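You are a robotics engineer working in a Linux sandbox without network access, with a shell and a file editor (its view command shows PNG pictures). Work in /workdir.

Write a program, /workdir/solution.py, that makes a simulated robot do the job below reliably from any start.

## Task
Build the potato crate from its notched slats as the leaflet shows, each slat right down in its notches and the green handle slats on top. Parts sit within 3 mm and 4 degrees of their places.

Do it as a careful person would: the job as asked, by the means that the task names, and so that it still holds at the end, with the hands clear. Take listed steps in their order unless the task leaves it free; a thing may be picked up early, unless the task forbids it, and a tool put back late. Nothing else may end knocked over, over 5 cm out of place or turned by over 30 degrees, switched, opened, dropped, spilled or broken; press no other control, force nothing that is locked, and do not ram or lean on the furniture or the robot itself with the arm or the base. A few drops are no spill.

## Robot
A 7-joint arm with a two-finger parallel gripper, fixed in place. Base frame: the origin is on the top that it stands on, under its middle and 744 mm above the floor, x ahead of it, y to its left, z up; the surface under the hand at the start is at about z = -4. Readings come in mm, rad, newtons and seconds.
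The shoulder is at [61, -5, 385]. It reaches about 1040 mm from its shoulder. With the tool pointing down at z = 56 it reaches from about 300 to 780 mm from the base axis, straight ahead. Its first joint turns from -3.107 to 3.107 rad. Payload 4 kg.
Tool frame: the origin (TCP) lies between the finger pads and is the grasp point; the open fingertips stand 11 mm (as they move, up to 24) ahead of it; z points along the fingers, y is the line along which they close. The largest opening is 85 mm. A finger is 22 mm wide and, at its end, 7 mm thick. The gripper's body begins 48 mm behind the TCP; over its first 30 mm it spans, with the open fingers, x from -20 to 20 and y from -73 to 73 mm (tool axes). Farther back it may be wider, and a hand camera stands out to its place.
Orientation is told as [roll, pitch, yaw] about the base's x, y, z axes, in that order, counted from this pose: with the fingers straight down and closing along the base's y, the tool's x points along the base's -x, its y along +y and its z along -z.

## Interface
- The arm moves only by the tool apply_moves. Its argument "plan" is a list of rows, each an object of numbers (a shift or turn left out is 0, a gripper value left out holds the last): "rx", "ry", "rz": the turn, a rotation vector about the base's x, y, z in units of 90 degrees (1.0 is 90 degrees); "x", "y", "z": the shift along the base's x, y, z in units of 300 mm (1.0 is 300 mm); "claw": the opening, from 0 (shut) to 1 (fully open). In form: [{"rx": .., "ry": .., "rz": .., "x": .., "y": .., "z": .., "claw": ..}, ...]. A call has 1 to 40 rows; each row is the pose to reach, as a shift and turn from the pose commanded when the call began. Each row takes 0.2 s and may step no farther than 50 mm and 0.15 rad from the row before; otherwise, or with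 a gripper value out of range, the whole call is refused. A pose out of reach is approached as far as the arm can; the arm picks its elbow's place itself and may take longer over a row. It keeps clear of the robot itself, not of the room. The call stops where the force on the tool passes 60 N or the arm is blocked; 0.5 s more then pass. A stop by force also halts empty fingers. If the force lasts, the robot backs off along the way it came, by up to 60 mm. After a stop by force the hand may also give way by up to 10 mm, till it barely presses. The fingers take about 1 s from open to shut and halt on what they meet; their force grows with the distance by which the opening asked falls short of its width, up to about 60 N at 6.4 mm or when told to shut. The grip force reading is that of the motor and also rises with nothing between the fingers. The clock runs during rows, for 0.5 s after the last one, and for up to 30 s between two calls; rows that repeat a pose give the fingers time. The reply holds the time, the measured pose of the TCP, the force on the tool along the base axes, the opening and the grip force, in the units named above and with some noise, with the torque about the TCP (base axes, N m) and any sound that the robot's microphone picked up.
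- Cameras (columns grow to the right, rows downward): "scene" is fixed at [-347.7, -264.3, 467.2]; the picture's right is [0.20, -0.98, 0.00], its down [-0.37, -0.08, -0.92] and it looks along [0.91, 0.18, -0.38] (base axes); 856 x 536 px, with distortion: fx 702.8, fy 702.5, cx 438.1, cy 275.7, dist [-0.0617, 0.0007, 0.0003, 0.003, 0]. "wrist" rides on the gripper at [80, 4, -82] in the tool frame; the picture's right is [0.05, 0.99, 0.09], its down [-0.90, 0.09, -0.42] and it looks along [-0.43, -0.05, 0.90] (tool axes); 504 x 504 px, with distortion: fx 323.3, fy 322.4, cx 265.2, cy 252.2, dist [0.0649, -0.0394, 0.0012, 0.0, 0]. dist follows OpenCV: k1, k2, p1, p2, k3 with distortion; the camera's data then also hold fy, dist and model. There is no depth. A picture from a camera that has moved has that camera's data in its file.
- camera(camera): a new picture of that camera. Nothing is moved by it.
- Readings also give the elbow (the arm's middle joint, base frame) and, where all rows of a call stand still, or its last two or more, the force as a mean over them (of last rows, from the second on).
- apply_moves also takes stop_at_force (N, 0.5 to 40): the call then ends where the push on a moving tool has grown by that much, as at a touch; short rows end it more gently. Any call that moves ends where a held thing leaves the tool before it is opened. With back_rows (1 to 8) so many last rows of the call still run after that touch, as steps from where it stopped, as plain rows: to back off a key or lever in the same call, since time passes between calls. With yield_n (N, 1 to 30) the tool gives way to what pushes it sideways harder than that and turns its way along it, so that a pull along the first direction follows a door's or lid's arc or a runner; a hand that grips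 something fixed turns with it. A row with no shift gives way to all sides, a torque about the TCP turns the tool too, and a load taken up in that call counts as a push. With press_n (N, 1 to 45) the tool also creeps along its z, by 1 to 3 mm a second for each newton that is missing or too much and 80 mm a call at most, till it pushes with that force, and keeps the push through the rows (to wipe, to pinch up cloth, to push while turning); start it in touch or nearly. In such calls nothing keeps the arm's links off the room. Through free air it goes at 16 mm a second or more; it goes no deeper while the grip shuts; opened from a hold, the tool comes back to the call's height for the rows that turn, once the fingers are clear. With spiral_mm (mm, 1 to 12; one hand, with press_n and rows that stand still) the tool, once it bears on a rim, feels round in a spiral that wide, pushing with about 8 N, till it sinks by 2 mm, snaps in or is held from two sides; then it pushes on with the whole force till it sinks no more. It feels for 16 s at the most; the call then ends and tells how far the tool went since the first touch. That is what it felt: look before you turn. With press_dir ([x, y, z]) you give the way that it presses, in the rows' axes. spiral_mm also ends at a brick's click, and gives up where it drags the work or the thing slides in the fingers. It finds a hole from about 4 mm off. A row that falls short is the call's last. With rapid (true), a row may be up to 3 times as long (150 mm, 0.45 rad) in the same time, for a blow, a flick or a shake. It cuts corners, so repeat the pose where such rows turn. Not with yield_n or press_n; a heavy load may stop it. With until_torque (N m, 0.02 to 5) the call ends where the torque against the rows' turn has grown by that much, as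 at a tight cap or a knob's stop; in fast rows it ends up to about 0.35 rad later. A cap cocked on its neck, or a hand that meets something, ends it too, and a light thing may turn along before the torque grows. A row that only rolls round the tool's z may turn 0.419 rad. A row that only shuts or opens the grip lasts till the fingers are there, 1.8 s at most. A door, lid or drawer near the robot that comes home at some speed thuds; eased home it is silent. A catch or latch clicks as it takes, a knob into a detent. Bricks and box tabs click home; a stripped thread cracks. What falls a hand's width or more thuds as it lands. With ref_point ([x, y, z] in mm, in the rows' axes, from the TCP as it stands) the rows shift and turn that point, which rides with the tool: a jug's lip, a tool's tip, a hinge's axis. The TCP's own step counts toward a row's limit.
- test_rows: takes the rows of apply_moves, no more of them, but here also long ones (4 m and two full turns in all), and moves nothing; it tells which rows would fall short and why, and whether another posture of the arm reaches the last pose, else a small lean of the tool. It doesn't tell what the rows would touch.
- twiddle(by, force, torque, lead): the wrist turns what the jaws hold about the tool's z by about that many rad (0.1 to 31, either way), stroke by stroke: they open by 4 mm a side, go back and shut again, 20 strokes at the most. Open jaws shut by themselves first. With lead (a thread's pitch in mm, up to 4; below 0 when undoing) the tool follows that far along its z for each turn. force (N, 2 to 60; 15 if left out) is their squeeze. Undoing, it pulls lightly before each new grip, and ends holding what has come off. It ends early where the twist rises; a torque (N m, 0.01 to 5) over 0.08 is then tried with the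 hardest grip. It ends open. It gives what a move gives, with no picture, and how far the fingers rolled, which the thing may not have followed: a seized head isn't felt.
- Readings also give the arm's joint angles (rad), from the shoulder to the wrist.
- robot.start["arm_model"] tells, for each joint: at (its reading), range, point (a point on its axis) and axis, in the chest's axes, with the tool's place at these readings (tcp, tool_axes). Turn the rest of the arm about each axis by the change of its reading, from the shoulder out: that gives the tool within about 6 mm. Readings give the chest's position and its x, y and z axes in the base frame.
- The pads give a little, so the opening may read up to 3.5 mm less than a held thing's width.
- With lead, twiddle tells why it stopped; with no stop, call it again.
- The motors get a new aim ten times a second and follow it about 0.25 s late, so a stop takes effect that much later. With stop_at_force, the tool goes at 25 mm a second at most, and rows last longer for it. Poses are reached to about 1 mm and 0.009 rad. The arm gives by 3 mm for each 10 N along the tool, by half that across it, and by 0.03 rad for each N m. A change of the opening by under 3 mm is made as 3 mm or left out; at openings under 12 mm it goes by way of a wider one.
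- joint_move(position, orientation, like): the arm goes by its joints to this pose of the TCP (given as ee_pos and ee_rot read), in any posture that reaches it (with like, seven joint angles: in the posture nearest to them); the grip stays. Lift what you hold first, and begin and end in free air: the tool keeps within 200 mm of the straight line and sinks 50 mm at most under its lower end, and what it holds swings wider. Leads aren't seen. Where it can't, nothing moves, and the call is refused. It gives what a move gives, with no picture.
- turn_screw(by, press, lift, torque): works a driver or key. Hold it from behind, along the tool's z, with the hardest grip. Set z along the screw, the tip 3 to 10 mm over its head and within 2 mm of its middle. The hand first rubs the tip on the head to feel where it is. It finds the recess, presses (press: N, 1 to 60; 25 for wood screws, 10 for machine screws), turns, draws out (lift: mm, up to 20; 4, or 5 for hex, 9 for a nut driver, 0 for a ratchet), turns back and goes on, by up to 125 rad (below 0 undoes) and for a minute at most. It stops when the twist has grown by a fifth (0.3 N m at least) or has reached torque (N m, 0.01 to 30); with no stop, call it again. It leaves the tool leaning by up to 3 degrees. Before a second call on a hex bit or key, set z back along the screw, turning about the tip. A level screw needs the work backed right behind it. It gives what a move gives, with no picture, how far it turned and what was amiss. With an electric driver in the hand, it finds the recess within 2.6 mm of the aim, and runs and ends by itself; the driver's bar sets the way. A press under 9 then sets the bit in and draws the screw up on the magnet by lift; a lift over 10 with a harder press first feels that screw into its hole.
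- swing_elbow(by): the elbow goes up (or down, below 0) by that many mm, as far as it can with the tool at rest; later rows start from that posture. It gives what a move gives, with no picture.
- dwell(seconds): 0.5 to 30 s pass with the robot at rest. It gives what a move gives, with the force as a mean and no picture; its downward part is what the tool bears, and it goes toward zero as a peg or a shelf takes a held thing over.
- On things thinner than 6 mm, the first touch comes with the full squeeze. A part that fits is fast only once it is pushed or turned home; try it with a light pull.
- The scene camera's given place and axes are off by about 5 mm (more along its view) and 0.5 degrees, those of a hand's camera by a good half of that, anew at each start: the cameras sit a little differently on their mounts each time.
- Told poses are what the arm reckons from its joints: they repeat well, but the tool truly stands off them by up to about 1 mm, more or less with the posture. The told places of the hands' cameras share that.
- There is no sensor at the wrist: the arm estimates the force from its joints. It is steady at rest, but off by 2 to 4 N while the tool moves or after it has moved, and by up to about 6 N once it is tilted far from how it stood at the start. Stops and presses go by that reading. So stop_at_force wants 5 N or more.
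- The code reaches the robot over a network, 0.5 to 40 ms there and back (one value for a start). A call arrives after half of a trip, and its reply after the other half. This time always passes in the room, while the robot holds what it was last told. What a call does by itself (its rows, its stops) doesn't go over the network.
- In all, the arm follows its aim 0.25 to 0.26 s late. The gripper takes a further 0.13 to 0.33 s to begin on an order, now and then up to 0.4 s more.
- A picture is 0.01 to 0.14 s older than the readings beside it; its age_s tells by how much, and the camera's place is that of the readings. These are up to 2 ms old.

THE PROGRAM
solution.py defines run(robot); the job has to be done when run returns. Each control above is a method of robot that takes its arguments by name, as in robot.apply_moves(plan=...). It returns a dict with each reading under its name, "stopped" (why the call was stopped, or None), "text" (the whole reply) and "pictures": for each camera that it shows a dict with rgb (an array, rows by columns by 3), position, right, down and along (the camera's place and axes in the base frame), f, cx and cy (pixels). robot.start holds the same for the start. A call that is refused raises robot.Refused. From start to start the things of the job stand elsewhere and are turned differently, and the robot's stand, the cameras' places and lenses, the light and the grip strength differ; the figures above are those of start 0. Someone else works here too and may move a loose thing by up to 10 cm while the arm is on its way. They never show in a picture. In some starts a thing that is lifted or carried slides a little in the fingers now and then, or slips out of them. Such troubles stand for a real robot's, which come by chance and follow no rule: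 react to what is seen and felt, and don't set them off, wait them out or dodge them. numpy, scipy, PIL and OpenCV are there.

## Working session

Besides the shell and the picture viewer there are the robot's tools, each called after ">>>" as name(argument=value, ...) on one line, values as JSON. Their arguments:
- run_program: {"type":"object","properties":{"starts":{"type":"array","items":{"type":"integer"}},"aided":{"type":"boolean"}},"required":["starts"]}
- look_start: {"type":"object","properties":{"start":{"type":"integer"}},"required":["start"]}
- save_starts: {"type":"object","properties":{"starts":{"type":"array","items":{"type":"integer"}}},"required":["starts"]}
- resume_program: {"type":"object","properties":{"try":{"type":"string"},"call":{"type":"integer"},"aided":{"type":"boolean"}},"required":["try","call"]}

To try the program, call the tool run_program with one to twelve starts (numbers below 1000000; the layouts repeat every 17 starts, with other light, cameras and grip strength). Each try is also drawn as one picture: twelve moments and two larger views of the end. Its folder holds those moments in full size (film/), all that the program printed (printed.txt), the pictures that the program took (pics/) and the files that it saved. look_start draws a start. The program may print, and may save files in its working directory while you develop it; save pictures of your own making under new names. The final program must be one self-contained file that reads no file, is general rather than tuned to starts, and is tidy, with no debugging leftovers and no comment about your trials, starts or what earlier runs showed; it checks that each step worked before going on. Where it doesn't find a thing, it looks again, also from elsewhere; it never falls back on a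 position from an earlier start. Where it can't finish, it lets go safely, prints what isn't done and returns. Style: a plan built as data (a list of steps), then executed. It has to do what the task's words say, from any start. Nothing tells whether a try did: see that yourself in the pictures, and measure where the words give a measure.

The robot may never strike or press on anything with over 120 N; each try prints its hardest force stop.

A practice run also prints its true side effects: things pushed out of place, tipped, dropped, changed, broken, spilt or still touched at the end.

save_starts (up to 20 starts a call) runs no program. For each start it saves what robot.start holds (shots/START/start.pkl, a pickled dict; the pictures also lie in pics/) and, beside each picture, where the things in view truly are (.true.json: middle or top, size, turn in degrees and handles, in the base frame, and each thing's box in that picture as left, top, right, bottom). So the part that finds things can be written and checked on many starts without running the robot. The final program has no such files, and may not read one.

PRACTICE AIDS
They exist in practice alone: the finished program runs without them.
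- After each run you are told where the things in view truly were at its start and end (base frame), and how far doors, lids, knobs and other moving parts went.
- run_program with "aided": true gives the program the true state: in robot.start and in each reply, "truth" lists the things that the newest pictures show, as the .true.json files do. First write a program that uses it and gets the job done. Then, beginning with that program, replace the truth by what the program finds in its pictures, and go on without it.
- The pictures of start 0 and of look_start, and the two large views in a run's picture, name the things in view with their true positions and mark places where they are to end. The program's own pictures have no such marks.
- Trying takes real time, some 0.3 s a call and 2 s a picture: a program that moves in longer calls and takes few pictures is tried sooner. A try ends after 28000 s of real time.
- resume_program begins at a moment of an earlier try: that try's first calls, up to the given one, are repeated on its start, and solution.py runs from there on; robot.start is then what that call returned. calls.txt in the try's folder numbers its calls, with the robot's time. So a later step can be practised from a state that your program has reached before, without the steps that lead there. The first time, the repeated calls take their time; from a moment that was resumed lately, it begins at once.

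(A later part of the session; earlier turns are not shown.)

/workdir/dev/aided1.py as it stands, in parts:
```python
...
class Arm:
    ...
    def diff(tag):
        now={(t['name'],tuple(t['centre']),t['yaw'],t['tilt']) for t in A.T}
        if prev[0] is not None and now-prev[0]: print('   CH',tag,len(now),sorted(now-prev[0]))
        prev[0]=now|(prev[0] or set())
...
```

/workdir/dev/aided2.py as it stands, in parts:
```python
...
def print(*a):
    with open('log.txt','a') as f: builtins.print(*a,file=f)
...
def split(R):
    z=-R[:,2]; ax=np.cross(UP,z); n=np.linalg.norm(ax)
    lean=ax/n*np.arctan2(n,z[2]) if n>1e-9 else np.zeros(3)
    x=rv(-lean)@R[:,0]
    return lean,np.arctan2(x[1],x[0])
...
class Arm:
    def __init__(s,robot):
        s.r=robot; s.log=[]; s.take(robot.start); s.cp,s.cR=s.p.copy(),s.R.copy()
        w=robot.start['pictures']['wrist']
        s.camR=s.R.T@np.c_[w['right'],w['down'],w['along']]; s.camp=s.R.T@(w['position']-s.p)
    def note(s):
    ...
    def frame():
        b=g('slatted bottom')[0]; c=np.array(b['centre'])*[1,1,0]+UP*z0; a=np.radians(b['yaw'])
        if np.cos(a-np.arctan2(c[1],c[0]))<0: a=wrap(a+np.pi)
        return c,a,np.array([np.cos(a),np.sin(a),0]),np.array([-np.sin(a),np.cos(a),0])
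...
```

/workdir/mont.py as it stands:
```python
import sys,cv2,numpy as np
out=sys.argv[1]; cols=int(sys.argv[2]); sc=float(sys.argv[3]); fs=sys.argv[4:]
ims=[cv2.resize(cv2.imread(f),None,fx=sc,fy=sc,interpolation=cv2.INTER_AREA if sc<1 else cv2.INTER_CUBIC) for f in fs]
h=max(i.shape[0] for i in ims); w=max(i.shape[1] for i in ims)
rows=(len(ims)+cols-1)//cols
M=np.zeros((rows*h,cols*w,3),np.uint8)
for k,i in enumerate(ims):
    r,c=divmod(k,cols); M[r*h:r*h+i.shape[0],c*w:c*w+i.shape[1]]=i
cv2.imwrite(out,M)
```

```bash
cd /workdir; python3 - <<'E'
import re,glob,numpy as np
for f in sorted(glob.glob('runs/007*/log.txt')):
    prev=None
    for l in open(f):
        A=[np.array(x.replace(',',' ').split(),float) for x in re.findall(r'\[([-0-9., e+]*)\]',l)]
        if l.startswith('  go'):
            q=A[4]; fl=abs(q[4])>1.6
            if (np.linalg.norm(A[1])>3.5 and 'stopped' not in l) or np.abs(A[2]).max()>.02 or (prev is not None and fl!=prev): print(f[9:16],A[0],A[1],A[2],q,l.split(' t ')[1][:40].strip())
            prev=fl
        elif 'LOOSE' in l and np.linalg.norm(A[0]-A[1])>6: print(f[9:16],l.strip())
E
grep -h GOT runs/007*/log.txt | awk -F'[][]' '{print $4}' | awk '{for(i=1;i<=3;i++){if($i*$i>m[i])m[i]=$i*$i}} END{print sqrt(m[1]),sqrt(m[2]),sqrt(m[3])}'
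```

```text
start0/ [ 332.3 -140.6   41.5] [ 0.2 -0.5  0.4] [ 0.001 -0.003  0.002] [-0.2  0.9  0.4  2.3 -1.7  0.3  1.5] 191.1
start0/ [ 332.3 -140.6   96.5] [0.  0.1 0.5] [ 0.  0. -0.] [-0.1  0.7  0.6  2.3 -1.2  0.4  1.1] 193.8 stopped in row 3: the held thing l
start0/ [ 333.3 -139.6   41.5] [-0.7 -0.4  0.1] [ 0.004 -0.001  0.005] [-0.2  0.9  0.3  2.3 -1.7  0.3  1.5] 203.2
start0/ [ 333.3 -139.6   96.5] [-1.3 -0.1  0.4] [-0.001 -0.002 -0.   ] [-0.1  0.7  0.6  2.3 -1.2  0.4  1.1] 205.9
start1/ [595.8 -47.5  59.7] [1.1 0.  3.4] [ 0.001 -0.003  0.002] [-0.2  1.  -0.1  1.5  0.2  0.7  0.9] 84.3
start1/ [595.8 -47.5  59.7] [ 1.3 -0.1  3.3] [ 0.001 -0.003  0.002] [-0.2  1.  -0.1  1.5  0.2  0.7  0.9] 85.9
start10 [579.3 163.6  59.9] [1.1 0.3 3.6] [ 0.  0. -0.] [ 0.6  1.   0.6  1.5 -0.7  0.8 -0.5] 77.1
start10 [579.3 163.6  59.9] [1.1 0.1 3.5] [-0.001  0.001 -0.   ] [ 0.6  1.   0.6  1.5 -0.7  0.8 -0.5] 78.9
start10 [469.1 144.1  86.5] [ 0.7 -0.1  3.6] [0. 0. 0.] [ 0.5  0.8  0.2  1.9 -0.3  0.5  0.8] 97.2
start10 [469.1 144.1  86.5] [ 0.6 -0.3  3.6] [0.001 0.001 0.   ] [ 0.5  0.8  0.2  1.9 -0.3  0.5  0.8] 98.8
start10 [580.4 164.6 114.2] [ 1.1 -0.3  3.5] [ 0.001 -0.001 -0.002] [ 0.7  1.   0.7  1.5 -0.7  0.9 -0.5] 165.4
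start10 [580.4 164.6 114.2] [ 1.  -0.5  3.4] [ 0.     0.    -0.002] [ 0.7  1.   0.7  1.5 -0.7  0.9 -0.5] 167.2
start11 [438.9 245.1 196.7] [-1.  -1.1  3.4] [ 0.002  0.001 -0.005] [ 0.4  0.6 -0.3  1.8  0.2  0.8  0.6] 241.5
start11 [438.9 245.1 196.7] [-1.  -1.1  3.4] [ 0.002  0.001 -0.005] [ 0.4  0.6 -0.3  1.8  0.2  0.8  0.6] 243.0
start12 [ 343.2 -100.6   39.5] [-0.1 -0.2  0.4] [0.001 0.001 0.   ] [ 0.3  1.   0.9  2.4 -1.7  0.7  0.9] 114.0
start12 [ 343.2 -100.6   94.5] [-0.1  0.1  0.3] [0.    0.    0.001] [ 0.3  0.9  0.9  2.4 -1.4  0.7  0.7] 115.3
start12 [ 305.2 -123.6   39.5] [ 0.1 -0.   0.4] [ 0.004 -0.     0.   ] [-0.1  0.9  0.5  2.4 -1.9  0.4  1.3] 182.1
start12 [ 305.2 -123.6   94.5] [0.1 0.1 0.4] [ 0.003 -0.001  0.   ] [-0.1  0.7  0.6  2.4 -1.4  0.4  0.9] 184.8
start12 [ 216.  -203.8   39.9] [ 0.1  0.3 -0.1] [-0.     0.002 -0.   ] [-0.5  0.9  0.5  2.5 -2.   0.4  1.5] 206.1
start12 [ 217.9 -203.5   94.9] [-0.3 -0.7  0.7] [-0.003 -0.002  0.001] [-0.6  0.7  0.3  2.5 -1.4  0.2  0.9] 209.4
start12 [595.1 -56.6 160.3] [-0.1 -0.3  3.9] [-0.011  0.015 -0.001] [ 0.1  0.8  0.4  1.5 -0.4  0.9  0.9] 220.1
start12 [595.1 -56.6 160.3] [-0.2 -0.3  3.6] [-0.012  0.02  -0.003] [ 0.1  0.8  0.4  1.5 -0.4  0.9  0.9] 221.6
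start13 [ 276.1 -142.5   44. ] [ 0.3 -0.1 -0.6] [ 0.001 -0.003  0.004] [-0.3  0.9  0.4  2.5 -2.1  0.4  1.4] 217.5
start13 [426.2 229.4  58.9] [ 0.4 -0.5 -0.8] [-0.002  0.002 -0.   ] [ 0.1  1.2 -1.   1.9 -1.6 -1.2  2.1] 242.1
start13 [416.  237.9 112.3] [-0.4 -0.2  0. ] [-0.001  0.002  0.002] [ 0.1  1.1 -1.1  2.  -1.7 -1.2  2.1] 244.5
start3/ [335.6 -94.5  37.5] [-0.1  0.3 -0.3] [ 0.     0.003 -0.   ] [-0.   0.9  0.4  2.4 -1.9  0.3  1.3] 114.5
start3/ [335.6 -94.5  92.5] [-0.2 -0.3 -0.1] [ 0.002  0.001 -0.   ] [-0.   0.7  0.4  2.4 -1.2  0.3  0.7] 117.5
start3/ [ 301.6 -123.5   37.5] [0.  0.2 0.1] [0.    0.    0.004] [-0.2  0.9  0.4  2.4 -2.   0.4  1.6] 179.4
start3/ [ 301.6 -123.5   92.5] [0.  0.4 0.3] [0.    0.    0.004] [-0.3  0.7  0.3  2.4 -1.3  0.2  1. ] 182.6
start3/ [ 216.9 -205.8   37.5] [ 0.1  0.5 -0.2] [-0.004  0.001  0.   ] [-0.6  0.9  0.5  2.5 -2.1  0.4  1.6] 204.6
start3/ [ 216.9 -205.8   92.5] [-0.3  0.   0. ] [-0.001  0.003  0.   ] [-0.8  0.7  0.2  2.5 -1.6  0.1  1.1] 208.1
start4/ [331.9 -73.2  38.5] [-0.1  0.2 -0.1] [-0.001 -0.003  0.003] [ 0.3  1.   0.8  2.4 -1.8  0.7  1.3] 183.5
start4/ [331.9 -73.2  93.5] [0.5 0.1 0.6] [-0.    -0.004  0.006] [ 0.3  0.8  0.8  2.4 -1.4  0.6  1.1] 186.3
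start4/ [287.5 -99.6  39.3] [ 0.4  0.2 -0. ] [0.004 0.002 0.002] [ 0.1  1.   0.7  2.5 -1.9  0.5  1.5] 209.5
start4/ [290.2 -96.9  94.2] [ 0.1 -0.   0.4] [0.003 0.    0.002] [ 0.1  0.7  0.6  2.5 -1.4  0.3  1. ] 213.0
start4/ [454.6  39.6 191.3] [-0.1  0.   3.6] [ 0.002 -0.002 -0.001] [ 0.8  0.7  1.1  2.  -0.9  1.   0.1] 245.1
start4/ [454.6  39.6 191.3] [-0.2  0.   3.6] [ 0.001 -0.003 -0.001] [ 0.8  0.7  1.1  2.  -0.8  1.   0.1] 247.2
start5/ [599.9  30.3 120.5] [-1.4  0.5  3.3] [-0.     0.003  0.   ] [ 0.3  0.9  0.4  1.5 -0.4  0.8 -0.4] 115.3
start5/ [599.9  30.3 120.5] [-1.4  0.4  3.2] [-0.     0.003  0.   ] [ 0.3  0.9  0.4  1.5 -0.4  0.8 -0.4] 117.0
start6/ [623.2  25.6  88.3] [ 0.6 -0.1  4.3] [0.007 0.006 0.003] [ 0.   1.  -0.   1.4  0.   0.8 -0.7] 118.2
start6/ [623.2  25.6  88.3] [ 0.4 -0.2  4.2] [0.008 0.008 0.003] [ 0.   1.  -0.   1.4  0.   0.8 -0.7] 119.8
start6/ [494.9  36.  118.7] [-0.1  0.3  4. ] [-0.002 -0.011  0.   ] [-0.1  0.7 -0.2  1.9  0.3  0.5  0.6] 165.3
start7/ [625.9 204.2 187.5] [0.9 0.4 3.6] [ 0.001 -0.004 -0.002] [ 0.6  0.9  0.5  1.2 -0.4  1.1 -0.8] 251.1
start7/ [625.9 204.2 187.5] [0.9 0.3 3.6] [ 0.001 -0.004 -0.002] [ 0.6  0.9  0.5  1.2 -0.4  1.1 -0.8] 252.6
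start9/ [677.   70.  162.9] [0. 0. 0.] [0.    0.    0.001] [-0.2  1.1 -0.9  1.1 -2.3 -1.3  1.6] 48.5
start9/ [ 382.  -126.    38.5] [-0.6  0.1 -1.1] [ 0.001 -0.005  0.   ] [-0.9  1.  -0.7  2.2 -1.6 -0.6  1.2] 105.0
start9/ [ 382.  -126.    93.5] [-0.9  0.1 -0.6] [0.002 0.001 0.   ] [-0.9  0.9 -0.8  2.2 -1.9 -0.7  1.4] 106.2
start9/ [ 348.  -152.    38.5] [ 0.5  0.6 -0.3] [-0.    -0.003  0.   ] [-1.   1.  -0.7  2.2 -1.6 -0.6  1.2] 125.7
start9/ [ 348.  -152.    93.5] [0.4 0.1 0.8] [0.    0.003 0.   ] [-1.1  0.9 -0.8  2.2 -1.9 -0.6  1.5] 128.2
start9/ [586.8 -82.9  88.5] [ 0.9 -0.   2.2] [-0.003  0.    -0.005] [-0.8  1.5 -1.5  1.5 -1.6 -1.5  3. ] 136.4
start9/ [586.8 -82.9 189.2] [ 0.1 -0.5  0.8] [-0.002 -0.001 -0.   ] [-0.8  1.4 -1.6  1.5 -1.7 -1.7  3.1] 138.8
start9/ [449.2 -69.5 226.3] [-0.3  0.1  0.2] [-0.001 -0.002  0.   ] [-1.3  1.5 -1.9  2.3 -1.6 -1.4  2.8] 140.7
start9/ [747.  122.  215.5] [ 0.9 -0.8  1.1] [-0.005 -0.001 -0.002] [-0.   1.4 -1.5  0.5 -1.8 -1.7  1.8] 145.3
start9/ [ 313.  -178.    93.5] [ 0.1 -0.3  0.5] [ 0.004 -0.002 -0.001] [-1.4  1.5 -1.5  2.3 -1.6 -1.5  1.4] 192.3
start9/ [ 313.  -178.   241.7] [0.2 0.2 1. ] [ 0.003 -0.    -0.001] [-1.5  1.2 -1.8  2.2 -2.  -1.6  1.5] 199.6
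start9/ [ 278.  -204.    93.5] [ 0.7 -0.  -0.5] [ 0.002 -0.003 -0.002] [-1.6  1.4 -1.5  2.3 -1.6 -1.4  1.5] 216.9
start9/ [ 278.  -204.   241.7] [ 0.4  0.2 -0. ] [ 0.001 -0.002 -0.002] [-1.7  1.1 -1.8  2.2 -2.1 -1.5  1.6] 223.7
start9/ [586.9 -82.8 140.6] [-0.3 -0.2  2. ] [0.    0.    0.002] [-0.8  1.5 -1.6  1.5 -1.6 -1.6  3. ] 231.2
start9/ [586.9 -82.8 241.7] [-0.8 -0.8 -0.7] [0.002 0.001 0.002] [-0.7  1.4 -1.8  1.4 -1.7 -1.8  3.1] 234.1
start9/ [458.7  87.7 105.9] [ 0.1 -0.2 -0.9] [-0.003  0.004 -0.   ] [-0.5  1.4 -1.5  2.  -1.6 -1.5  2.3] 240.5
start9/ [455.9  91.5 268. ] [ 0.2  0.  -0.9] [-0.001  0.001 -0.   ] [-0.5  1.2 -1.8  1.9 -1.9 -1.7  2.4] 247.8
1.7 1.4 1.8
```

```bash
cd /workdir; python3 mont.py /tmp/m.png 5 0.7 $(ls runs/007_start13/pics/*wrist.png | sed -n '2,21p')
```

```text
(no output)
```

View /tmp/m.png

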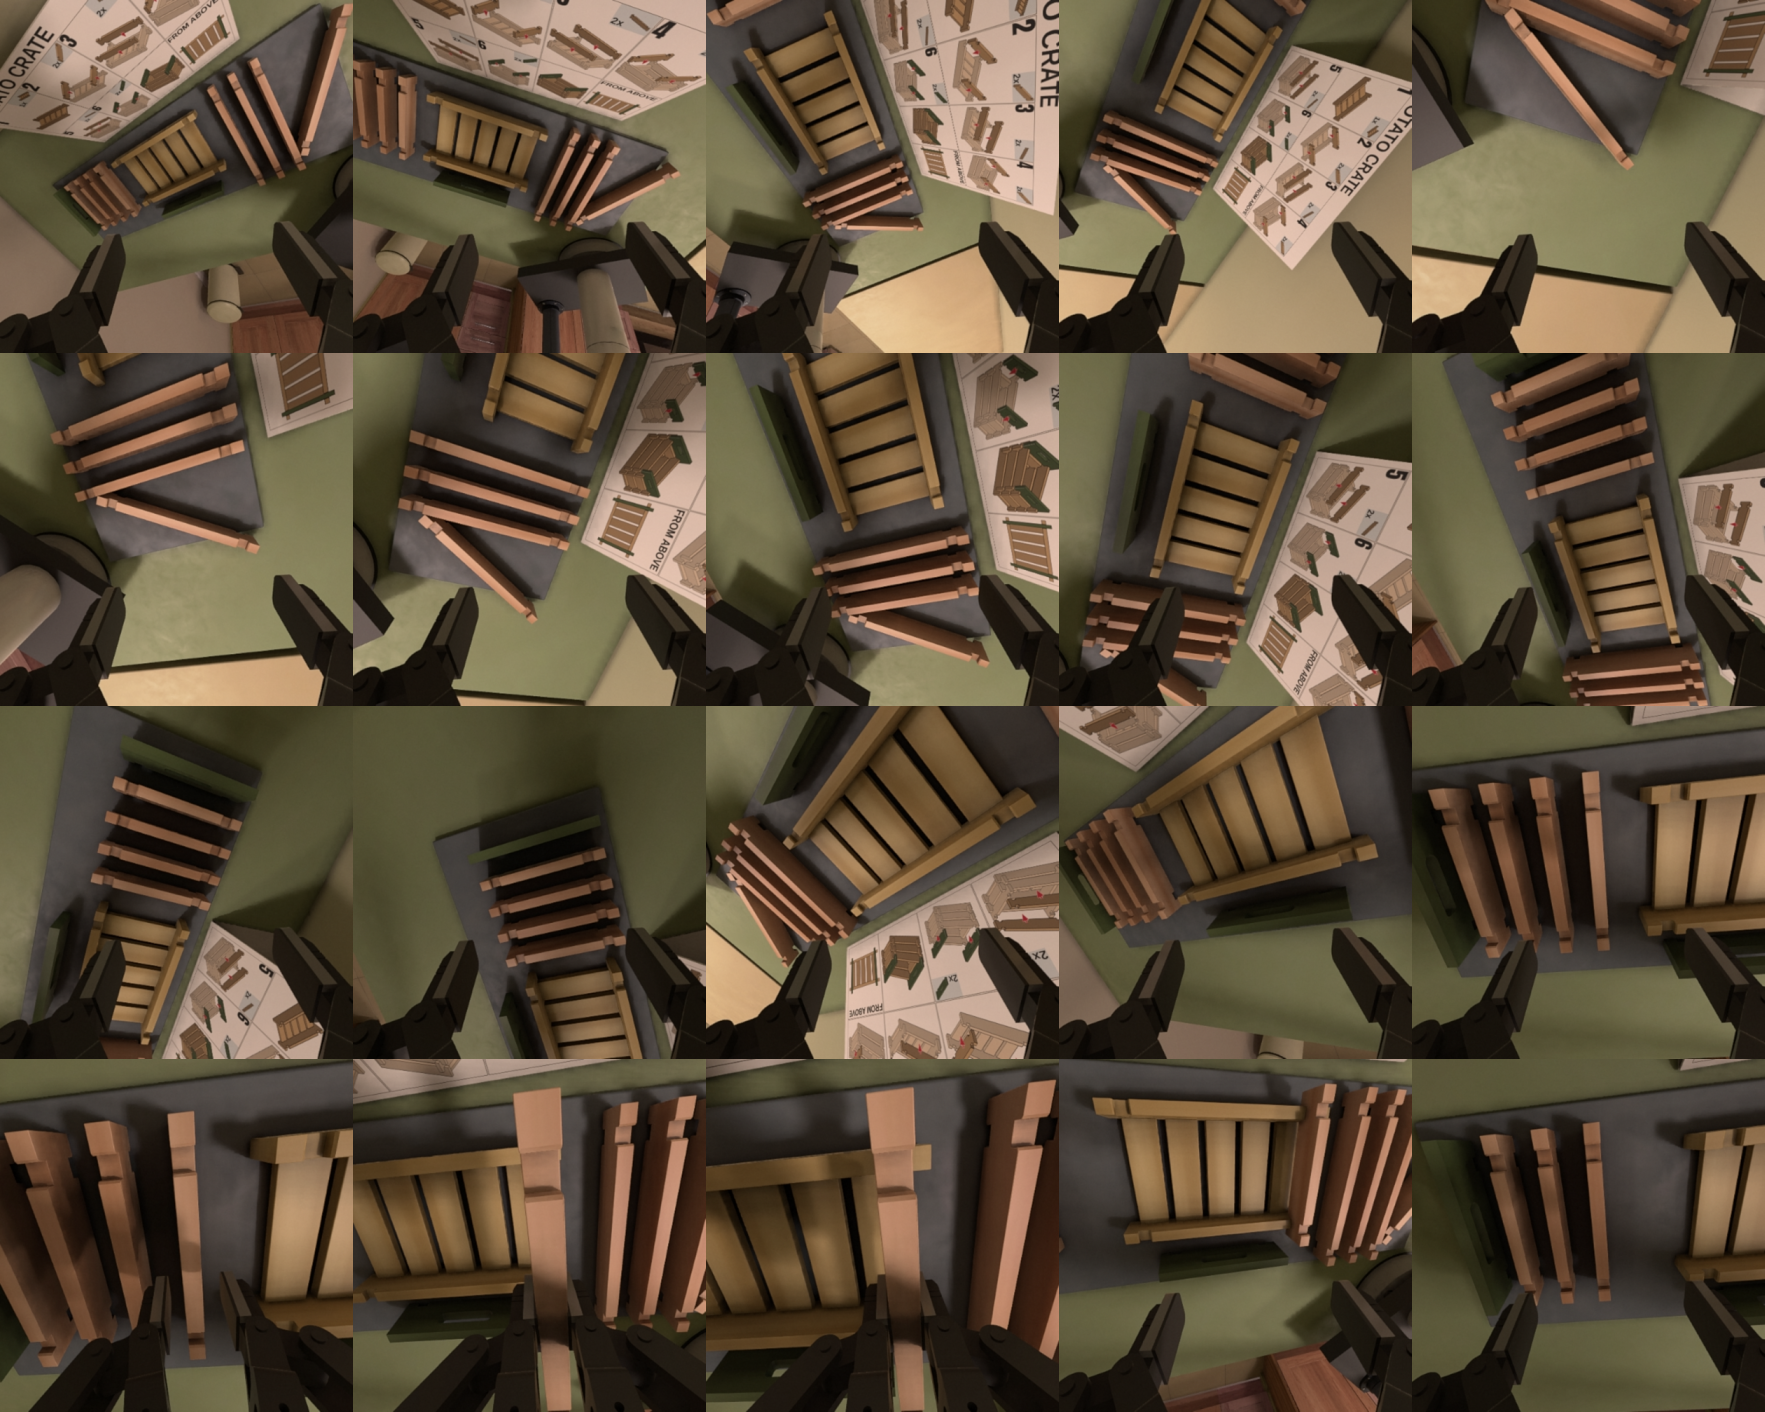

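```bash
cd /workdir; cat > dev/p1_shapes.py <<'E'
"""Builds the potato crate from its notched slats.

The hand camera finds the parts by fitting their edges in several pictures. Each slat is taken by
its faces, measured in the hand, lowered into its notches and checked there. A slat that has fallen
over is stood on its end and taken anew. Lengths are in mm, angles in rad, places in the base frame.
"""
import itertools
from dataclasses import dataclass, replace
from functools import lru_cache

import cv2
import numpy as np
from scipy.spatial.transform import Rotation

# The leaflet's steps: (kind of slat, layer, side of the crate).
PLAN = [(kind, layer, side)
        for layer, kind in enumerate(["short", "long", "short", "long", "handle"], start=1)
        for side in (1, -1)]

# The kit's proportions; its true scale is measured at each start.
LENGTH = {"long": 262.0, "short": 192.0, "handle": 192.0, "rail": 262.0}
HEIGHT = {"long": 44.0, "short": 44.0, "handle": 56.0, "rail": 44.0}
THICKNESS = 14.0
NOTCH_FROM_END, NOTCH_WIDTH, NOTCH_DEPTH, CHAMFER = 24.0, 15.5, 8.0, 1.7
LAYER_RISE = HEIGHT["long"] - 2 * NOTCH_DEPTH
BOARD_THICKNESS = 11.5

X, Y, UP = np.eye(3)
FLAT = np.array([1.0, 1.0, 0.0])
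CORNERS = np.array(list(itertools.product((-1.0, 1.0), repeat=3)))


class GiveUp(Exception):
    """The job cannot be finished."""


# ---------------------------------------------------------------- geometry

def turn(vector):
    return Rotation.from_rotvec(vector).as_matrix()


def turn_vector(matrix):
    return Rotation.from_matrix(matrix).as_rotvec()


def norm(v):
    return np.linalg.norm(v, axis=-1)


def unit(v):
    return v / np.maximum(norm(v), 1e-9)[..., None]


def wrap(angle):
    return (angle + np.pi) % (2 * np.pi) - np.pi


def bearing(v):
    return np.arctan2(v[1], v[0])


def compass(angle):
    return np.array([np.cos(angle), np.sin(angle), 0.0])


def spread(a, b, pitch):
    """The middles of equal pieces, about pitch long, of the line from a to b."""
    a, b = np.asarray(a, float), np.asarray(b, float)
    count = max(1, int(round(norm(b - a) / pitch)))
    return a + np.outer((np.arange(count) + 0.5) / count, b - a)


@dataclass(frozen=True, eq=False)
class Pose:
    p: np.ndarray
    R: np.ndarray

    def __matmul__(self, other):
        return Pose(self.p + self.R @ other.p, self.R @ other.R)

    def inverse(self):
        return Pose(-self.R.T @ self.p, self.R.T)

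    def out(self, points):
        return points @ self.R.T + self.p

    def into(self, points):
        return (points - self.p) @ self.R

    def shifted(self, by):
        return Pose(self.p + by, self.R)

    def turned(self, vector):
        return Pose(self.p, turn(vector) @ self.R)


ORIGIN = Pose(np.zeros(3), np.eye(3))


@dataclass(frozen=True, eq=False)
class Shape:
    """A solid at scale 1, as samples of its edges and faces and as a union of boxes."""
    edges: np.ndarray   # point, direction, the normals of the two faces that meet there
    faces: np.ndarray   # point, normal
    boxes: np.ndarray   # middle, half sizes

    def moved(self, pose):
        edges, faces, boxes = (a @ pose.R.T for a in (self.edges, self.faces, self.boxes))
        for array in (edges, faces, boxes):
            array[:, 0] += pose.p
        boxes[:, 1] = np.abs(boxes[:, 1])
        return Shape(edges, faces, boxes)

    def __add__(self, other):
        return Shape(np.concatenate([self.edges, other.edges]), np.concatenate([self.faces, other.faces]),
                     np.concatenate([self.boxes, other.boxes]))


def edge_samples(a, b, normal_a, normal_b, pitch):
    way = unit(np.subtract(b, a))
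    return [(point, way, normal_a, normal_b) for point in spread(a, b, pitch)]


@lru_cache(None)
def slat_shape(kind):
    """A slat about its middle: x along it, y through it, z up."""
    a, t, h = LENGTH[kind] / 2, THICKNESS / 2, HEIGHT[kind] / 2
    inner, outer = a - NOTCH_FROM_END - NOTCH_WIDTH / 2, a - NOTCH_FROM_END + NOTCH_WIDTH / 2
    notched = {"handle": (-1,), "rail": (1,)}.get(kind, (1, -1))
    edges, faces = [], []
    for sx, sz in itertools.product((1, -1), repeat=2):
        z, floor = sz * h, sz * (h - NOTCH_DEPTH)
        across = [(a, 1)] + ([(inner - CHAMFER, 1), (outer + CHAMFER, -1)] if sz in notched else [])
        stretches = [(0, inner - CHAMFER), (outer + CHAMFER, a)] if sz in notched else [(0, a)]
        for x, facing in across:
            edges += edge_samples([sx * x, 2 - t, z], [sx * x, t - 2, z], sz * UP, sx * facing * X,
                                  3.4 if x == a else 5)
        for x0, x1 in stretches:
            faces += [(point, sz * UP) for point in spread([sx * x0, 0, z], [sx * x1, 0, z], 12)]
        for sy in (1, -1):
            y = sy * t
            for x0, x1 in stretches:
                edges += edge_samples([sx * x0, y, z], [sx * x1, y, z], sz * UP, sy * Y, 10)
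            edges += edge_samples([sx * a, y, 0], [sx * a, y, z], sx * X, sy * Y, 9)
            if sz in notched:
                edges += edge_samples([sx * inner, y, floor], [sx * outer, y, floor], sz * UP, sy * Y, 8)
            row = sz * (h - NOTCH_DEPTH - 3)
            faces += [(point, sy * Y) for point in spread([0, y, row], [sx * a, y, row], 14)]
    low, high = (s * (h - NOTCH_DEPTH * (s in notched)) for s in (-1, 1))
    boxes = [([0, 0, (low + high) / 2], [a, t, (high - low) / 2]), ([0, 0, 0], [inner - CHAMFER, t, h])]
    boxes += [([s * (a + outer + CHAMFER) / 2, 0, 0], [(a - outer - CHAMFER) / 2, t, h]) for s in (1, -1)]
    return Shape(np.array(edges), np.array(faces), np.array(boxes, float))


def seat_pose(kind, layer, side, scale=1.0):
    """A slat's place in the crate, whose origin is the middle of its underside."""
    rise = (layer * LAYER_RISE + HEIGHT[kind] / 2) * UP
    if layer % 2:
        return Pose(scale * (side * (LENGTH["long"] / 2 - NOTCH_FROM_END) * X + rise), turn(UP * np.pi / 2))
    return Pose(scale * (side * (LENGTH["short"] / 2 - NOTCH_FROM_END) * Y + rise), np.eye(3))


@lru_cache(None)
def crate_shape(steps):
    """The slatted bottom with the slats of these steps on it."""
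    shape = Shape(np.zeros((0, 4, 3)), np.zeros((0, 2, 3)), np.array([[[0, 0, 5], [104, 65, 5]]], float))
    for step in (("rail", 0, 1), ("rail", 0, -1)) + steps:
        shape += slat_shape(step[0]).moved(seat_pose(*step))
    return shape


@dataclass(eq=False)
class Part:
    kind: str
    pose: Pose
    scale: float
    steps: tuple = ()   # for the crate: what has been built on it

    @property
    def shape(self):
        return crate_shape(self.steps) if self.kind == "crate" else slat_shape(self.kind)

    @property
    def half(self):
        return self.scale / 2 * np.array([LENGTH[self.kind], THICKNESS, HEIGHT[self.kind]])

    def corners(self):
        return self.pose.out(CORNERS * self.half)

    def skin(self):
        return self.pose.out(self.scale * np.concatenate([self.shape.edges[:, 0], self.shape.faces[:, 0]]))

    def distance(self, points):
        """How far points are from the part; below zero inside it."""
        boxes = self.shape.boxes * self.scale
        beyond = np.abs(self.pose.into(points)[..., None, :] - boxes[:, 0]) - boxes[:, 1]
        return (norm(np.maximum(beyond, 0)) + np.minimum(beyond.max(-1), 0)).min(-1)

    def hides(self, points, eye, margin):
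        """Which points the part, grown by margin, hides from the eye."""
        boxes = self.shape.boxes * self.scale
        eye = self.pose.into(eye)
        rays = self.pose.into(points) - eye
        enter, leave = 0.0, 1.0
        for axis in range(3):
            inverse = 1 / (rays[:, axis, None] + 1e-9)
            middle = (boxes[:, 0, axis] - eye[axis]) * inverse
            reach = (boxes[:, 1, axis] + margin) * np.abs(inverse)
            enter, leave = np.maximum(enter, middle - reach), np.minimum(leave, middle + reach)
        return (enter < leave).any(1)


def fingertip_reach(gap):
    """How far the fingertips stand ahead of the TCP: they swing on links 57.5 long."""
    return np.sqrt(57.5 ** 2 - (gap / 2 - 5.7) ** 2) - 33.2


def hand_outline(gap):
    """Fingers, links and palm as (half width in x, convex outline in y and z) in the tool frame."""
    g, tip = gap / 2, fingertip_reach(gap)
    finger = [(11, [(g, tip), (g + 7, tip), (g + 9, tip - 20), (g + 14, tip - 38), (g, tip - 38)]),
              (14, [(g, tip - 38), (g + 14, tip - 36), (g + 31, tip - 47), (g + 31, tip - 56), (g, tip - 50)]),
              (20, [(g + 1, tip - 40), (g + 13, tip - 40), (20, -80), (6, -80)]),
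              (14, [(g + 18, tip - 50), (g + 29, tip - 45), (62 + gap / 8, -58 - gap / 4), (64, -92), (20, -92)])]
    pieces = [(width, np.array(outline) * [side, 1]) for width, outline in finger for side in (1, -1)]
    return pieces + [(32, np.array([(-30, -64), (30, -64), (42, -90), (-42, -90)], float))]
E
cat > dev/p2_view.py <<'E'


# ---------------------------------------------------------------- pictures

COLOUR_MIX = np.array([[0.33, 0.34, 0.33], [1.2, -1.2, 0.0], [0.0, 1.0, -1.0]], np.float32)
DARK_LEVEL = 14.0
FAINT_EDGE, CLEAR_EDGE = 0.012, 0.04    # change of colour per pixel, as a share of the brightness


class Mount:
    """The hand camera's place on the tool: as told, and the correction that the pictures give."""

    def __init__(self, told):
        self.told, self.correction = told, ORIGIN


def camera_pose(picture):
    axes = np.column_stack([picture["right"], picture["down"], picture["along"]])
    return Pose(np.array(picture["position"], float), turn(turn_vector(axes)))


class View:
    """One picture of the hand camera, freed of its distortion, with the hand masked out."""

    def __init__(self, picture, gap, mount):
        self.told, self.mount = camera_pose(picture), mount
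        self.f, self.centre = picture["f"], np.array([picture["cx"], picture["cy"]])
        lens = np.array([[self.f, 0, self.centre[0]], [0, picture.get("fy", self.f), self.centre[1]], [0, 0, 1]])
        ideal = lens.copy()
        ideal[1, 1] = self.f
        self.size = picture["rgb"].shape[1::-1]
        maps = cv2.initUndistortRectifyMap(lens, np.array(picture.get("dist", np.zeros(5)), float), None, ideal,
                                           self.size, cv2.CV_32FC1)
        rgb = cv2.remap(picture["rgb"].astype(np.float32), *maps, cv2.INTER_LINEAR, borderMode=cv2.BORDER_REPLICATE)
        self.colour = cv2.GaussianBlur(rgb @ COLOUR_MIX.T, (0, 0), 0.6)
        self.tint = np.log(cv2.GaussianBlur(rgb, (0, 0), 1.0) + 4) @ COLOUR_MIX.T
        self.free = np.ones(rgb.shape[:2], np.uint8)
        for source, limit in zip(maps, self.size):
            self.free[(source < 3) | (source > limit - 4)] = 0
        self.free[[0, 1, -2, -1]] = self.free[:, [0, 1, -2, -1]] = 0
        on_tool = mount.told @ mount.correction
        for width, outline in hand_outline(gap):
            points = np.array([(x, y, z) for x in (-width, width) for y, z in outline])
            hull = cv2.convexHull(self.project(on_tool.into(points)).astype(np.int32))
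            cv2.fillConvexPoly(self.free, hull, 0)
            cv2.polylines(self.free, [hull], True, 0, 10)
        self.cache = {}

    @property
    def pose(self):
        return self.told @ self.mount.correction

    def project(self, local):
        return self.centre + self.f * local[..., :2] / np.maximum(local[..., 2:], 5.0)

    def rays(self, pixels):
        flat = (pixels - self.centre) / self.f
        return unit(np.concatenate([flat, np.ones_like(flat[..., :1])], -1)) @ self.pose.R.T

    def cell(self, pixels):
        """Row and column of each pixel; what lies outside falls on the masked border."""
        return tuple(np.clip(np.rint(pixels[..., k]), 0, self.size[k] - 1).astype(int) for k in (1, 0))

    def edge_view(self, edges):
        """For edge samples in the base frame: camera coordinates, pixels, normals there, and which show."""
        pose = self.pose
        local, way = pose.into(edges[..., 0, :]), edges[..., 1, :] @ pose.R
        pixels = self.project(local)
        tangent = way[..., :2] - local[..., :2] * way[..., 2:] / np.maximum(local[..., 2:], 5.0)
        facing = np.einsum("...kj,...j->...k", edges[..., 2:, :], unit(pose.p - edges[..., 0, :]))
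        shows = (facing.max(-1) > 0.06) & (norm(tangent) > 0.3) & (self.free[self.cell(pixels)] > 0)
        return local, pixels, unit(tangent)[..., ::-1] * [1, -1], shows

    def unhidden(self, points, shows, part, others):
        """Indices of the shown points of a part that neither it nor the others hide."""
        index, eye = np.flatnonzero(shows), self.pose.p
        for body in [part] + [other for other in others if other is not part]:
            if len(index):
                index = index[~body.hides(points[index], eye, -0.3 if body is part else 0.8)]
        return index

    def find_edges(self, pixels, normals, radius):
        """Offset along each normal to the likeliest edge within radius, and its clearness (0 to 1)."""
        span = int(np.ceil(np.max(radius)))
        steps = np.arange(-span - 2, span + 3)
        tangents = normals[:, ::-1] * [1, -1]
        grid = (pixels[:, None, None] + normals[:, None, None] * steps[:, None]
                + tangents[:, None, None] * np.array([-1.7, 0, 1.7])[:, None, None]).astype(np.float32)
        strips = cv2.remap(self.colour, grid.reshape(len(pixels), -1, 2), None, cv2.INTER_LINEAR,
                           borderMode=cv2.BORDER_REPLICATE).reshape(len(pixels), 3, len(steps), 3)
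        profile = strips.mean(1)
        slope = norm(profile[:, 2:] - profile[:, :-2]) / 2
        askew = norm(strips[:, 2, 2:-2] - strips[:, 0, 2:-2]) / 3.4
        before, here, after = slope[:, :-2], slope[:, 1:-1], slope[:, 2:]
        offset = steps[2:-2] + np.clip((after - before) / np.maximum(4 * here - 2 * (before + after), 1e-6), -0.5, 0.5)
        strength = (here - 1.5 * askew) / (profile[:, 2:-2, 0] + DARK_LEVEL)
        strength = np.maximum(strength, 0) * ((here >= before) & (here > after))
        appeal = strength / (strength + CLEAR_EDGE) * np.exp(-2 * (offset / np.reshape(radius, (-1, 1))) ** 2)
        best = np.arange(len(pixels)), appeal.argmax(1)
        return offset[best], np.clip((strength[best] - FAINT_EDGE) / (CLEAR_EDGE - FAINT_EDGE), 0, 1)

    def match(self, part, others, radius):
        """Pairs the part's visible edge samples with the picture's edges, searching radius mm around."""
        edges = part.shape.edges @ part.pose.R.T
        edges[:, 0] = edges[:, 0] * part.scale + part.pose.p
        local, pixels, normals, shows = self.edge_view(edges)
        index = self.unhidden(edges[:, 0], shows, part, others)
        if len(index) < 6:
            return None
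        local, normals = local[index], normals[index]
        zoom = self.f / local[:, 2]
        reach = np.clip(radius * zoom, 2.0, 24.0)
        offset, clear = self.find_edges(pixels[index], normals, reach)
        pull = np.column_stack([normals, -(normals * local[:, :2]).sum(1) / local[:, 2]]) * zoom[:, None]
        return Match(index, edges[index, 0], local, pull, offset, clear, reach)


@dataclass
class Match:
    index: np.ndarray
    points: np.ndarray
    local: np.ndarray
    pull: np.ndarray    # pixels across the edge for each mm that the point moves, camera axes
    offset: np.ndarray
    clear: np.ndarray
    reach: np.ndarray


# ---------------------------------------------------------------- fitting

ANY_WAY = (30, 30, 30, 0.3, 0.3, 0.3)
LEVEL = (30, 30, 30, 1e-4, 1e-4, 0.3)
SLIDING = (30, 30, 0.4, 1e-4, 1e-4, 0.3)
MOUNT_DOUBT = (3, 3, 3, 0.006, 0.006, 0.006)


def pose_change(pose, before):
    return np.concatenate([pose.p - before.p, turn_vector(pose.R @ before.R.T)])


def fit(parts, doubts, views, others=(), radii=(6, 4, 3, 2, 1.5), sizing=False, mount=None):
    """Moves the parts till their edges lie on those in the views.

    doubts tells for each part how far it may shift along and turn about its own axes. With sizing
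    their common scale is fitted too, and with a mount the camera's place on the hand.
    """
    starts, count = [part.pose for part in parts], 6 * len(parts)
    scene = list(parts) + [other for other in others if other not in parts]
    for radius in radii:
        normal, target = np.zeros((count + 7, count + 7)), np.zeros(count + 7)
        for k, (part, start, doubt) in enumerate(zip(parts, starts, doubts)):
            columns = np.r_[6 * k:6 * k + 6, count:count + 7]
            for view in views:
                found = view.match(part, scene, radius)
                if found is None:
                    continue
                pull, arm = found.pull @ view.pose.R.T, found.points - part.pose.p
                rows = np.column_stack([pull, np.cross(arm, pull), (pull * arm).sum(1) * sizing,
                                        -np.hstack([found.pull, np.cross(found.local, found.pull)]) * bool(mount)])
                weight = 0.3 * found.clear / (1 + (found.offset / (0.5 * found.reach)) ** 2) ** 2
                normal[np.ix_(columns, columns)] += rows.T @ (rows * weight[:, None])
                target[columns] += rows.T @ (weight * found.offset)
            axes = np.kron(np.eye(2), start.R)
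            prior = axes @ np.diag(np.power(doubt, -2.0)) @ axes.T
            normal[np.ix_(columns[:6], columns[:6])] += prior
            target[columns[:6]] -= prior @ pose_change(part.pose, start)
        stiffness = np.power((0.05,) + MOUNT_DOUBT, -2.0)
        normal[count:, count:] += np.diag(stiffness)
        if mount:
            target[-6:] -= stiffness[1:] * pose_change(mount.correction, ORIGIN)
        step = np.linalg.solve(normal, target)
        for part, move in zip(parts, step[:count].reshape(-1, 6)):
            part.pose = part.pose.shifted(move[:3]).turned(move[3:])
            part.scale *= 1 + step[count]
        if mount:
            mount.correction = mount.correction @ Pose(step[-6:-3], turn(step[-3:]))
E
cat > dev/h.py <<'E'
import pickle,glob,sys,time,os
for _f in sorted(glob.glob('/workdir/dev/p[0-9]_*.py')): exec(compile(open(_f).read(),_f,'exec'))
np.set_printoptions(suppress=True,precision=2,linewidth=170)
R0=np.diag([-1.,1,-1])
RUNS={int(d.split('start')[1]):d for d in glob.glob('/workdir/runs/00[67]_start*')}
def tool_of(d): return Pose(np.array(d['ee_pos']),Rotation.from_euler('xyz',d['ee_rot']).as_matrix()@R0)
def load(s,n=None):
    st,log=pickle.load(open(RUNS.get(s,s)+'/log.pkl','rb'))
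    mount=Mount(tool_of(st).inverse()@camera_pose(st['pictures']['wrist']))
    V=[]
    for tag,d,p in log[:n]:
        v=View(p,d['finger_gap'],mount); v.tag=tag; v.d=d; V.append(v)
    return st,mount,V
def true_parts(T):
    out=[];b=[t for t in T if t['name'] in('slatted bottom','long slat')]
    sc=b[0]['size'][0]/262
    for t in T:
        k=t['name'].split()[0]; R=turn(UP*np.radians(t['yaw']))@turn(X*np.radians(t['tilt']))
        if k=='slatted': out.insert(0,Part('crate',Pose(np.array(t['centre'])-UP*22*sc,R),sc))
        elif k in LENGTH: out.append(Part(k,Pose(np.array(t['centre'],float),R),sc))
    return out
def rgb_of(v,g=.7): return (255*np.clip(v.colour@np.linalg.inv(COLOUR_MIX).T/255,0,1)**g).astype(np.uint8)[...,::-1].copy()
def draw(v,parts,z=2,others=None):
    im=cv2.resize(rgb_of(v),None,fx=z,fy=z,interpolation=cv2.INTER_CUBIC)
    for p in parts:
        m=v.match(p,parts if others is None else others,1.5)
        if m is None: continue
        for q,o,c in zip(v.project(m.local),m.offset,m.clear):
            cv2.circle(im,tuple((((q+.5)*z-.5)*16).astype(int)),20,(255,255,0) if abs(o)<1.2 and c>.3 else (0,0,255),-1,cv2.LINE_AA,4)
    return im
def grid(ims,cols,f='/tmp/m.png'):
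    ims=list(ims)
    while len(ims)%cols: ims.append(ims[0]*0)
    cv2.imwrite(f,np.vstack([np.hstack(ims[i:i+cols]) for i in range(0,len(ims),cols)]))
E
cat > dev/t1.py <<'E'
exec(open('/workdir/dev/h.py').read())
for s in sorted(RUNS):
    st,mount,V=load(s,14)
    P=true_parts(V[0].d['truth']); T=true_parts(V[0].d['truth']); t=time.time()
    fit(P,[LEVEL if p.pose.R[2,2]>.9 else ANY_WAY for p in P],V,radii=(10,8,6,4,3,2,1.5,1.5),sizing=True,mount=mount)
    E=np.array([pose_change(p.pose,q.pose) for p,q in zip(P,T)])
    print(s,len(P),'t%.1f'%(time.time()-t),'L %.1f %.0f'%(P[0].scale*262,T[0].scale*262),mount.correction.p,np.degrees(turn_vector(mount.correction.R)),'mean',E[:,:3].mean(0),'max',np.abs(E[:,:3]).max(0),np.degrees(np.abs(E[:,5]).max()).round(1))
    pickle.dump(([(p.kind,p.pose.p,p.pose.R,p.scale) for p in P],mount.correction.p,mount.correction.R),open(f'/tmp/cal{s}.pkl','wb'))
    if s==13: grid([draw(V[i],P,1.7) for i in (8,10)],2)
E
python3 dev/t1.py
```

```text
0 11 t0.7 L 270.5 271 [ 1.01  1.33 -0.21] [ 0.02 -0.02 -0.39] mean [ 0.61  0.34 -0.48] max [1.   0.66 1.01] 0.3
1 11 t0.8 L 260.4 260 [ 3.24 -1.46 -1.56] [-0.11 -0.22  0.23] mean [ 0.75 -1.24 -0.83] max [1.12 1.97 1.67] 0.5
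2 11 t0.7 L 254.3 254 [-2.87 -0.67  1.39] [ 0.19 -0.33  0.12] mean [ 0.3   0.14 -0.07] max [0.59 0.8  0.57] 0.1
3 11 t0.7 L 254.8 255 [ 1.44  2.17 -2.89] [ 0.01 -0.05  0.15] mean [ 0.48 -0.11  0.73] max [1.09 0.71 1.46] 0.3
4 11 t0.7 L 265.5 266 [-0.07 -1.17 -1.63] [0.09 0.07 0.08] mean [ 0.04  0.17 -2.08] max [0.44 0.53 2.45] 0.5
5 11 t0.7 L 278.6 279 [-1.99  1.83  1.4 ] [-0.07  0.1  -0.06] mean [ 0.44 -0.65 -0.35] max [0.93 1.26 0.85] 0.4
6 11 t0.7 L 247.1 247 [-2.02  1.4   8.96] [0.07 0.14 0.17] mean [-0.71 -0.38 -1.27] max [1.29 0.74 2.27] 0.2
7 11 t0.7 L 256.1 256 [-0.35 -2.11 -0.52] [-0.03 -0.17 -0.07] mean [ 0.39 -0.31 -0.38] max [0.77 0.73 0.93] 0.5
8 11 t0.7 L 278.4 279 [ 2.76  2.39 -0.83] [-0.22  0.16 -0.07] mean [-0.12  0.05 -1.41] max [0.69 0.58 2.23] 0.4
9 11 t0.7 L 245.7 246 [0.17 1.99 0.69] [0.01 0.29 0.06] mean [ 0.24 -0.06 -0.5 ] max [0.88 0.51 1.22] 0.2
10 11 t0.7 L 245.9 246 [-1.69 -2.87 -1.33] [ 0.17 -0.12 -0.19] mean [-0.54  0.1  -0.64] max [0.91 0.65 1.8 ] 0.3
11 11 t0.7 L 272.0 272 [-1.04  3.06  4.03] [0.26 0.12 0.02] mean [-0.19  0.4  -1.09] max [0.6  0.86 1.91] 0.4
12 11 t0.7 L 268.9 269 [-1.48  2.28  6.41] [ 0.14  0.11 -0.33] mean [ 0.19  0.84 -0.26] max [0.58 1.82 0.92] 0.2
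13 11 t0.7 L 264.4 265 [-2.01 -1.06 -1.92] [-0.04  0.12 -0.12] mean [ 0.13  0.   -0.81] max [0.58 0.37 1.22] 0.4
```

View /tmp/m.png

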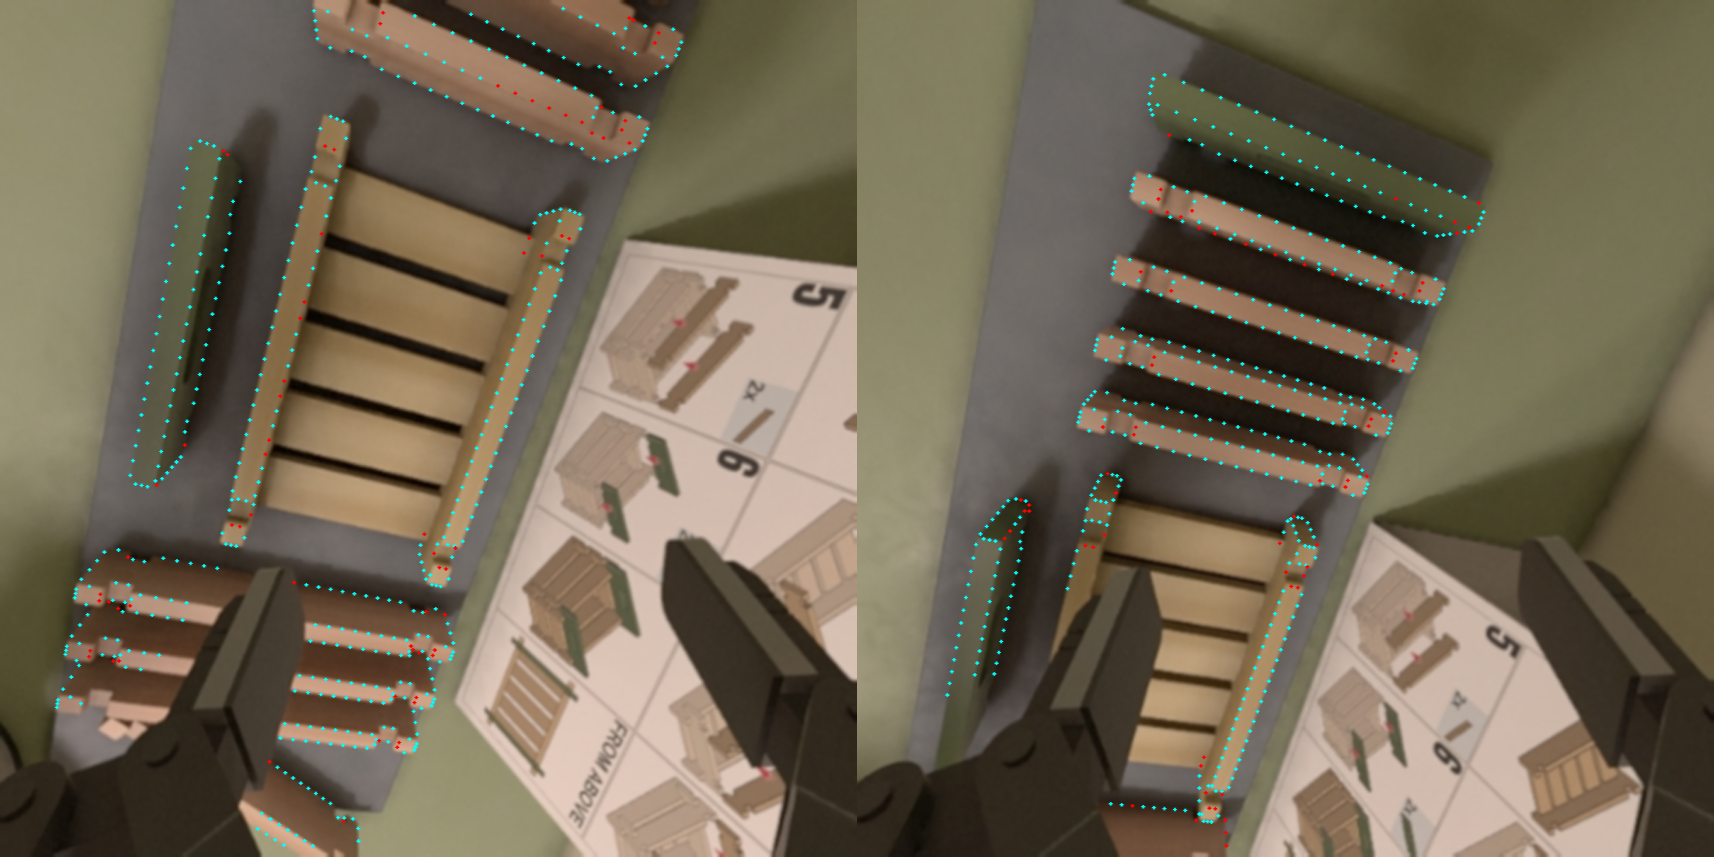

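```bash
cd /workdir; sed -i 's/^MOUNT_DOUBT = .*/MOUNT_DOUBT = (3, 3, 5, 0.006, 0.006, 0.006)/' dev/p2_view.py; cat >> dev/h.py <<'E'
def cal(s,mount):
    P,p,R=pickle.load(open(f'/tmp/cal{s}.pkl','rb')); mount.correction=Pose(p,R)
    return [Part(k,Pose(a,b),c) for k,a,b,c in P]
E
cat > dev/t2.py <<'E'
exec(open('/workdir/dev/h.py').read())
acc={}
def add(key,v,p,P,loc,normal):
    W=p.pose.out(loc.reshape(-1,3)*p.scale); e=v.pose.p
    c=unit(e-p.pose.p)@(p.pose.R@normal)
    if c<.35: return
    px=v.project(v.pose.into(W)); ok=np.zeros(len(W),bool); ok[v.unhidden(W,v.free[v.cell(px)]>0,p,P)]=True
    im=cv2.remap(rgb_of(v).astype(np.float32),px.reshape(*loc.shape[:2],2).astype(np.float32),None,cv2.INTER_CUBIC)
    w=(ok*(c*300/norm(W-e))**4).reshape(*loc.shape[:2],1)
    a=acc.setdefault(key,[0,1e-9]); a[0]=a[0]+im*w; a[1]=a[1]+w
xs=np.arange(-140,140,.5)+.25
for s in (2,13,1,5):
    st,mount,V=load(s,16); P=cal(s,mount)
    for v in V[4:]:
        x,y=np.meshgrid(xs,np.arange(-20,20,.5)); add('floor',v,P[0],P,np.dstack([x,y,x*0+10.1]),UP)
        for sy in (1,-1):
            x,z=np.meshgrid(xs,np.arange(35,-35,-.5)-.25)
            add('rail',v,P[0],P,np.dstack([x,x*0-sy*65,z+22]),sy*Y)
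            for p in P:
                if p.kind in('handle','long'): add(p.kind,v,p,P,np.dstack([x,x*0+7*sy,z]),sy*Y)
ims=[]
for k in ('floor','rail','long','handle'):
    im=cv2.resize(np.clip(acc[k][0]/acc[k][1]*(2.2 if k=='handle' else 1.2),0,255).astype(np.uint8),None,fx=3,fy=3,interpolation=cv2.INTER_CUBIC)
    for x in range(0,281,10): cv2.line(im,(x*6,0),(x*6,16 if (x-140)%50==0 else 7),(0,255,255))
    for z in range(5,70,10): cv2.line(im,(830,z*6),(850,z*6),(0,255,255))
    ims.append(im)
r=(acc['floor'][0]/acc['floor'][1]).mean((0,2)); g=np.abs(np.diff(r)); print([xs[i]+.25 for i in range(1,len(g)-1) if g[i]>g[i-1] and g[i]>=g[i+1] and g[i]>5])
st,mount,V=load(13,19); cal(13,mount)
M=[]
for i in (14,15,17):
    im=rgb_of(V[i],.45); im[cv2.morphologyEx(V[i].free,cv2.MORPH_GRADIENT,np.ones((2,2)))>0]=(0,255,255); M.append(cv2.resize(im[240:],(560,293)))
ims.append(np.hstack(M))
cv2.imwrite('/tmp/m.png',np.vstack(ims))
E
python3 dev/t2.py
```

```text
[np.float64(-114.5), np.float64(-75.5), np.float64(-66.5), np.float64(-27.5), np.float64(-20.5), np.float64(-18.5), np.float64(21.0), np.float64(28.0), np.float64(68.0), np.float64(76.5), np.float64(115.5)]
```

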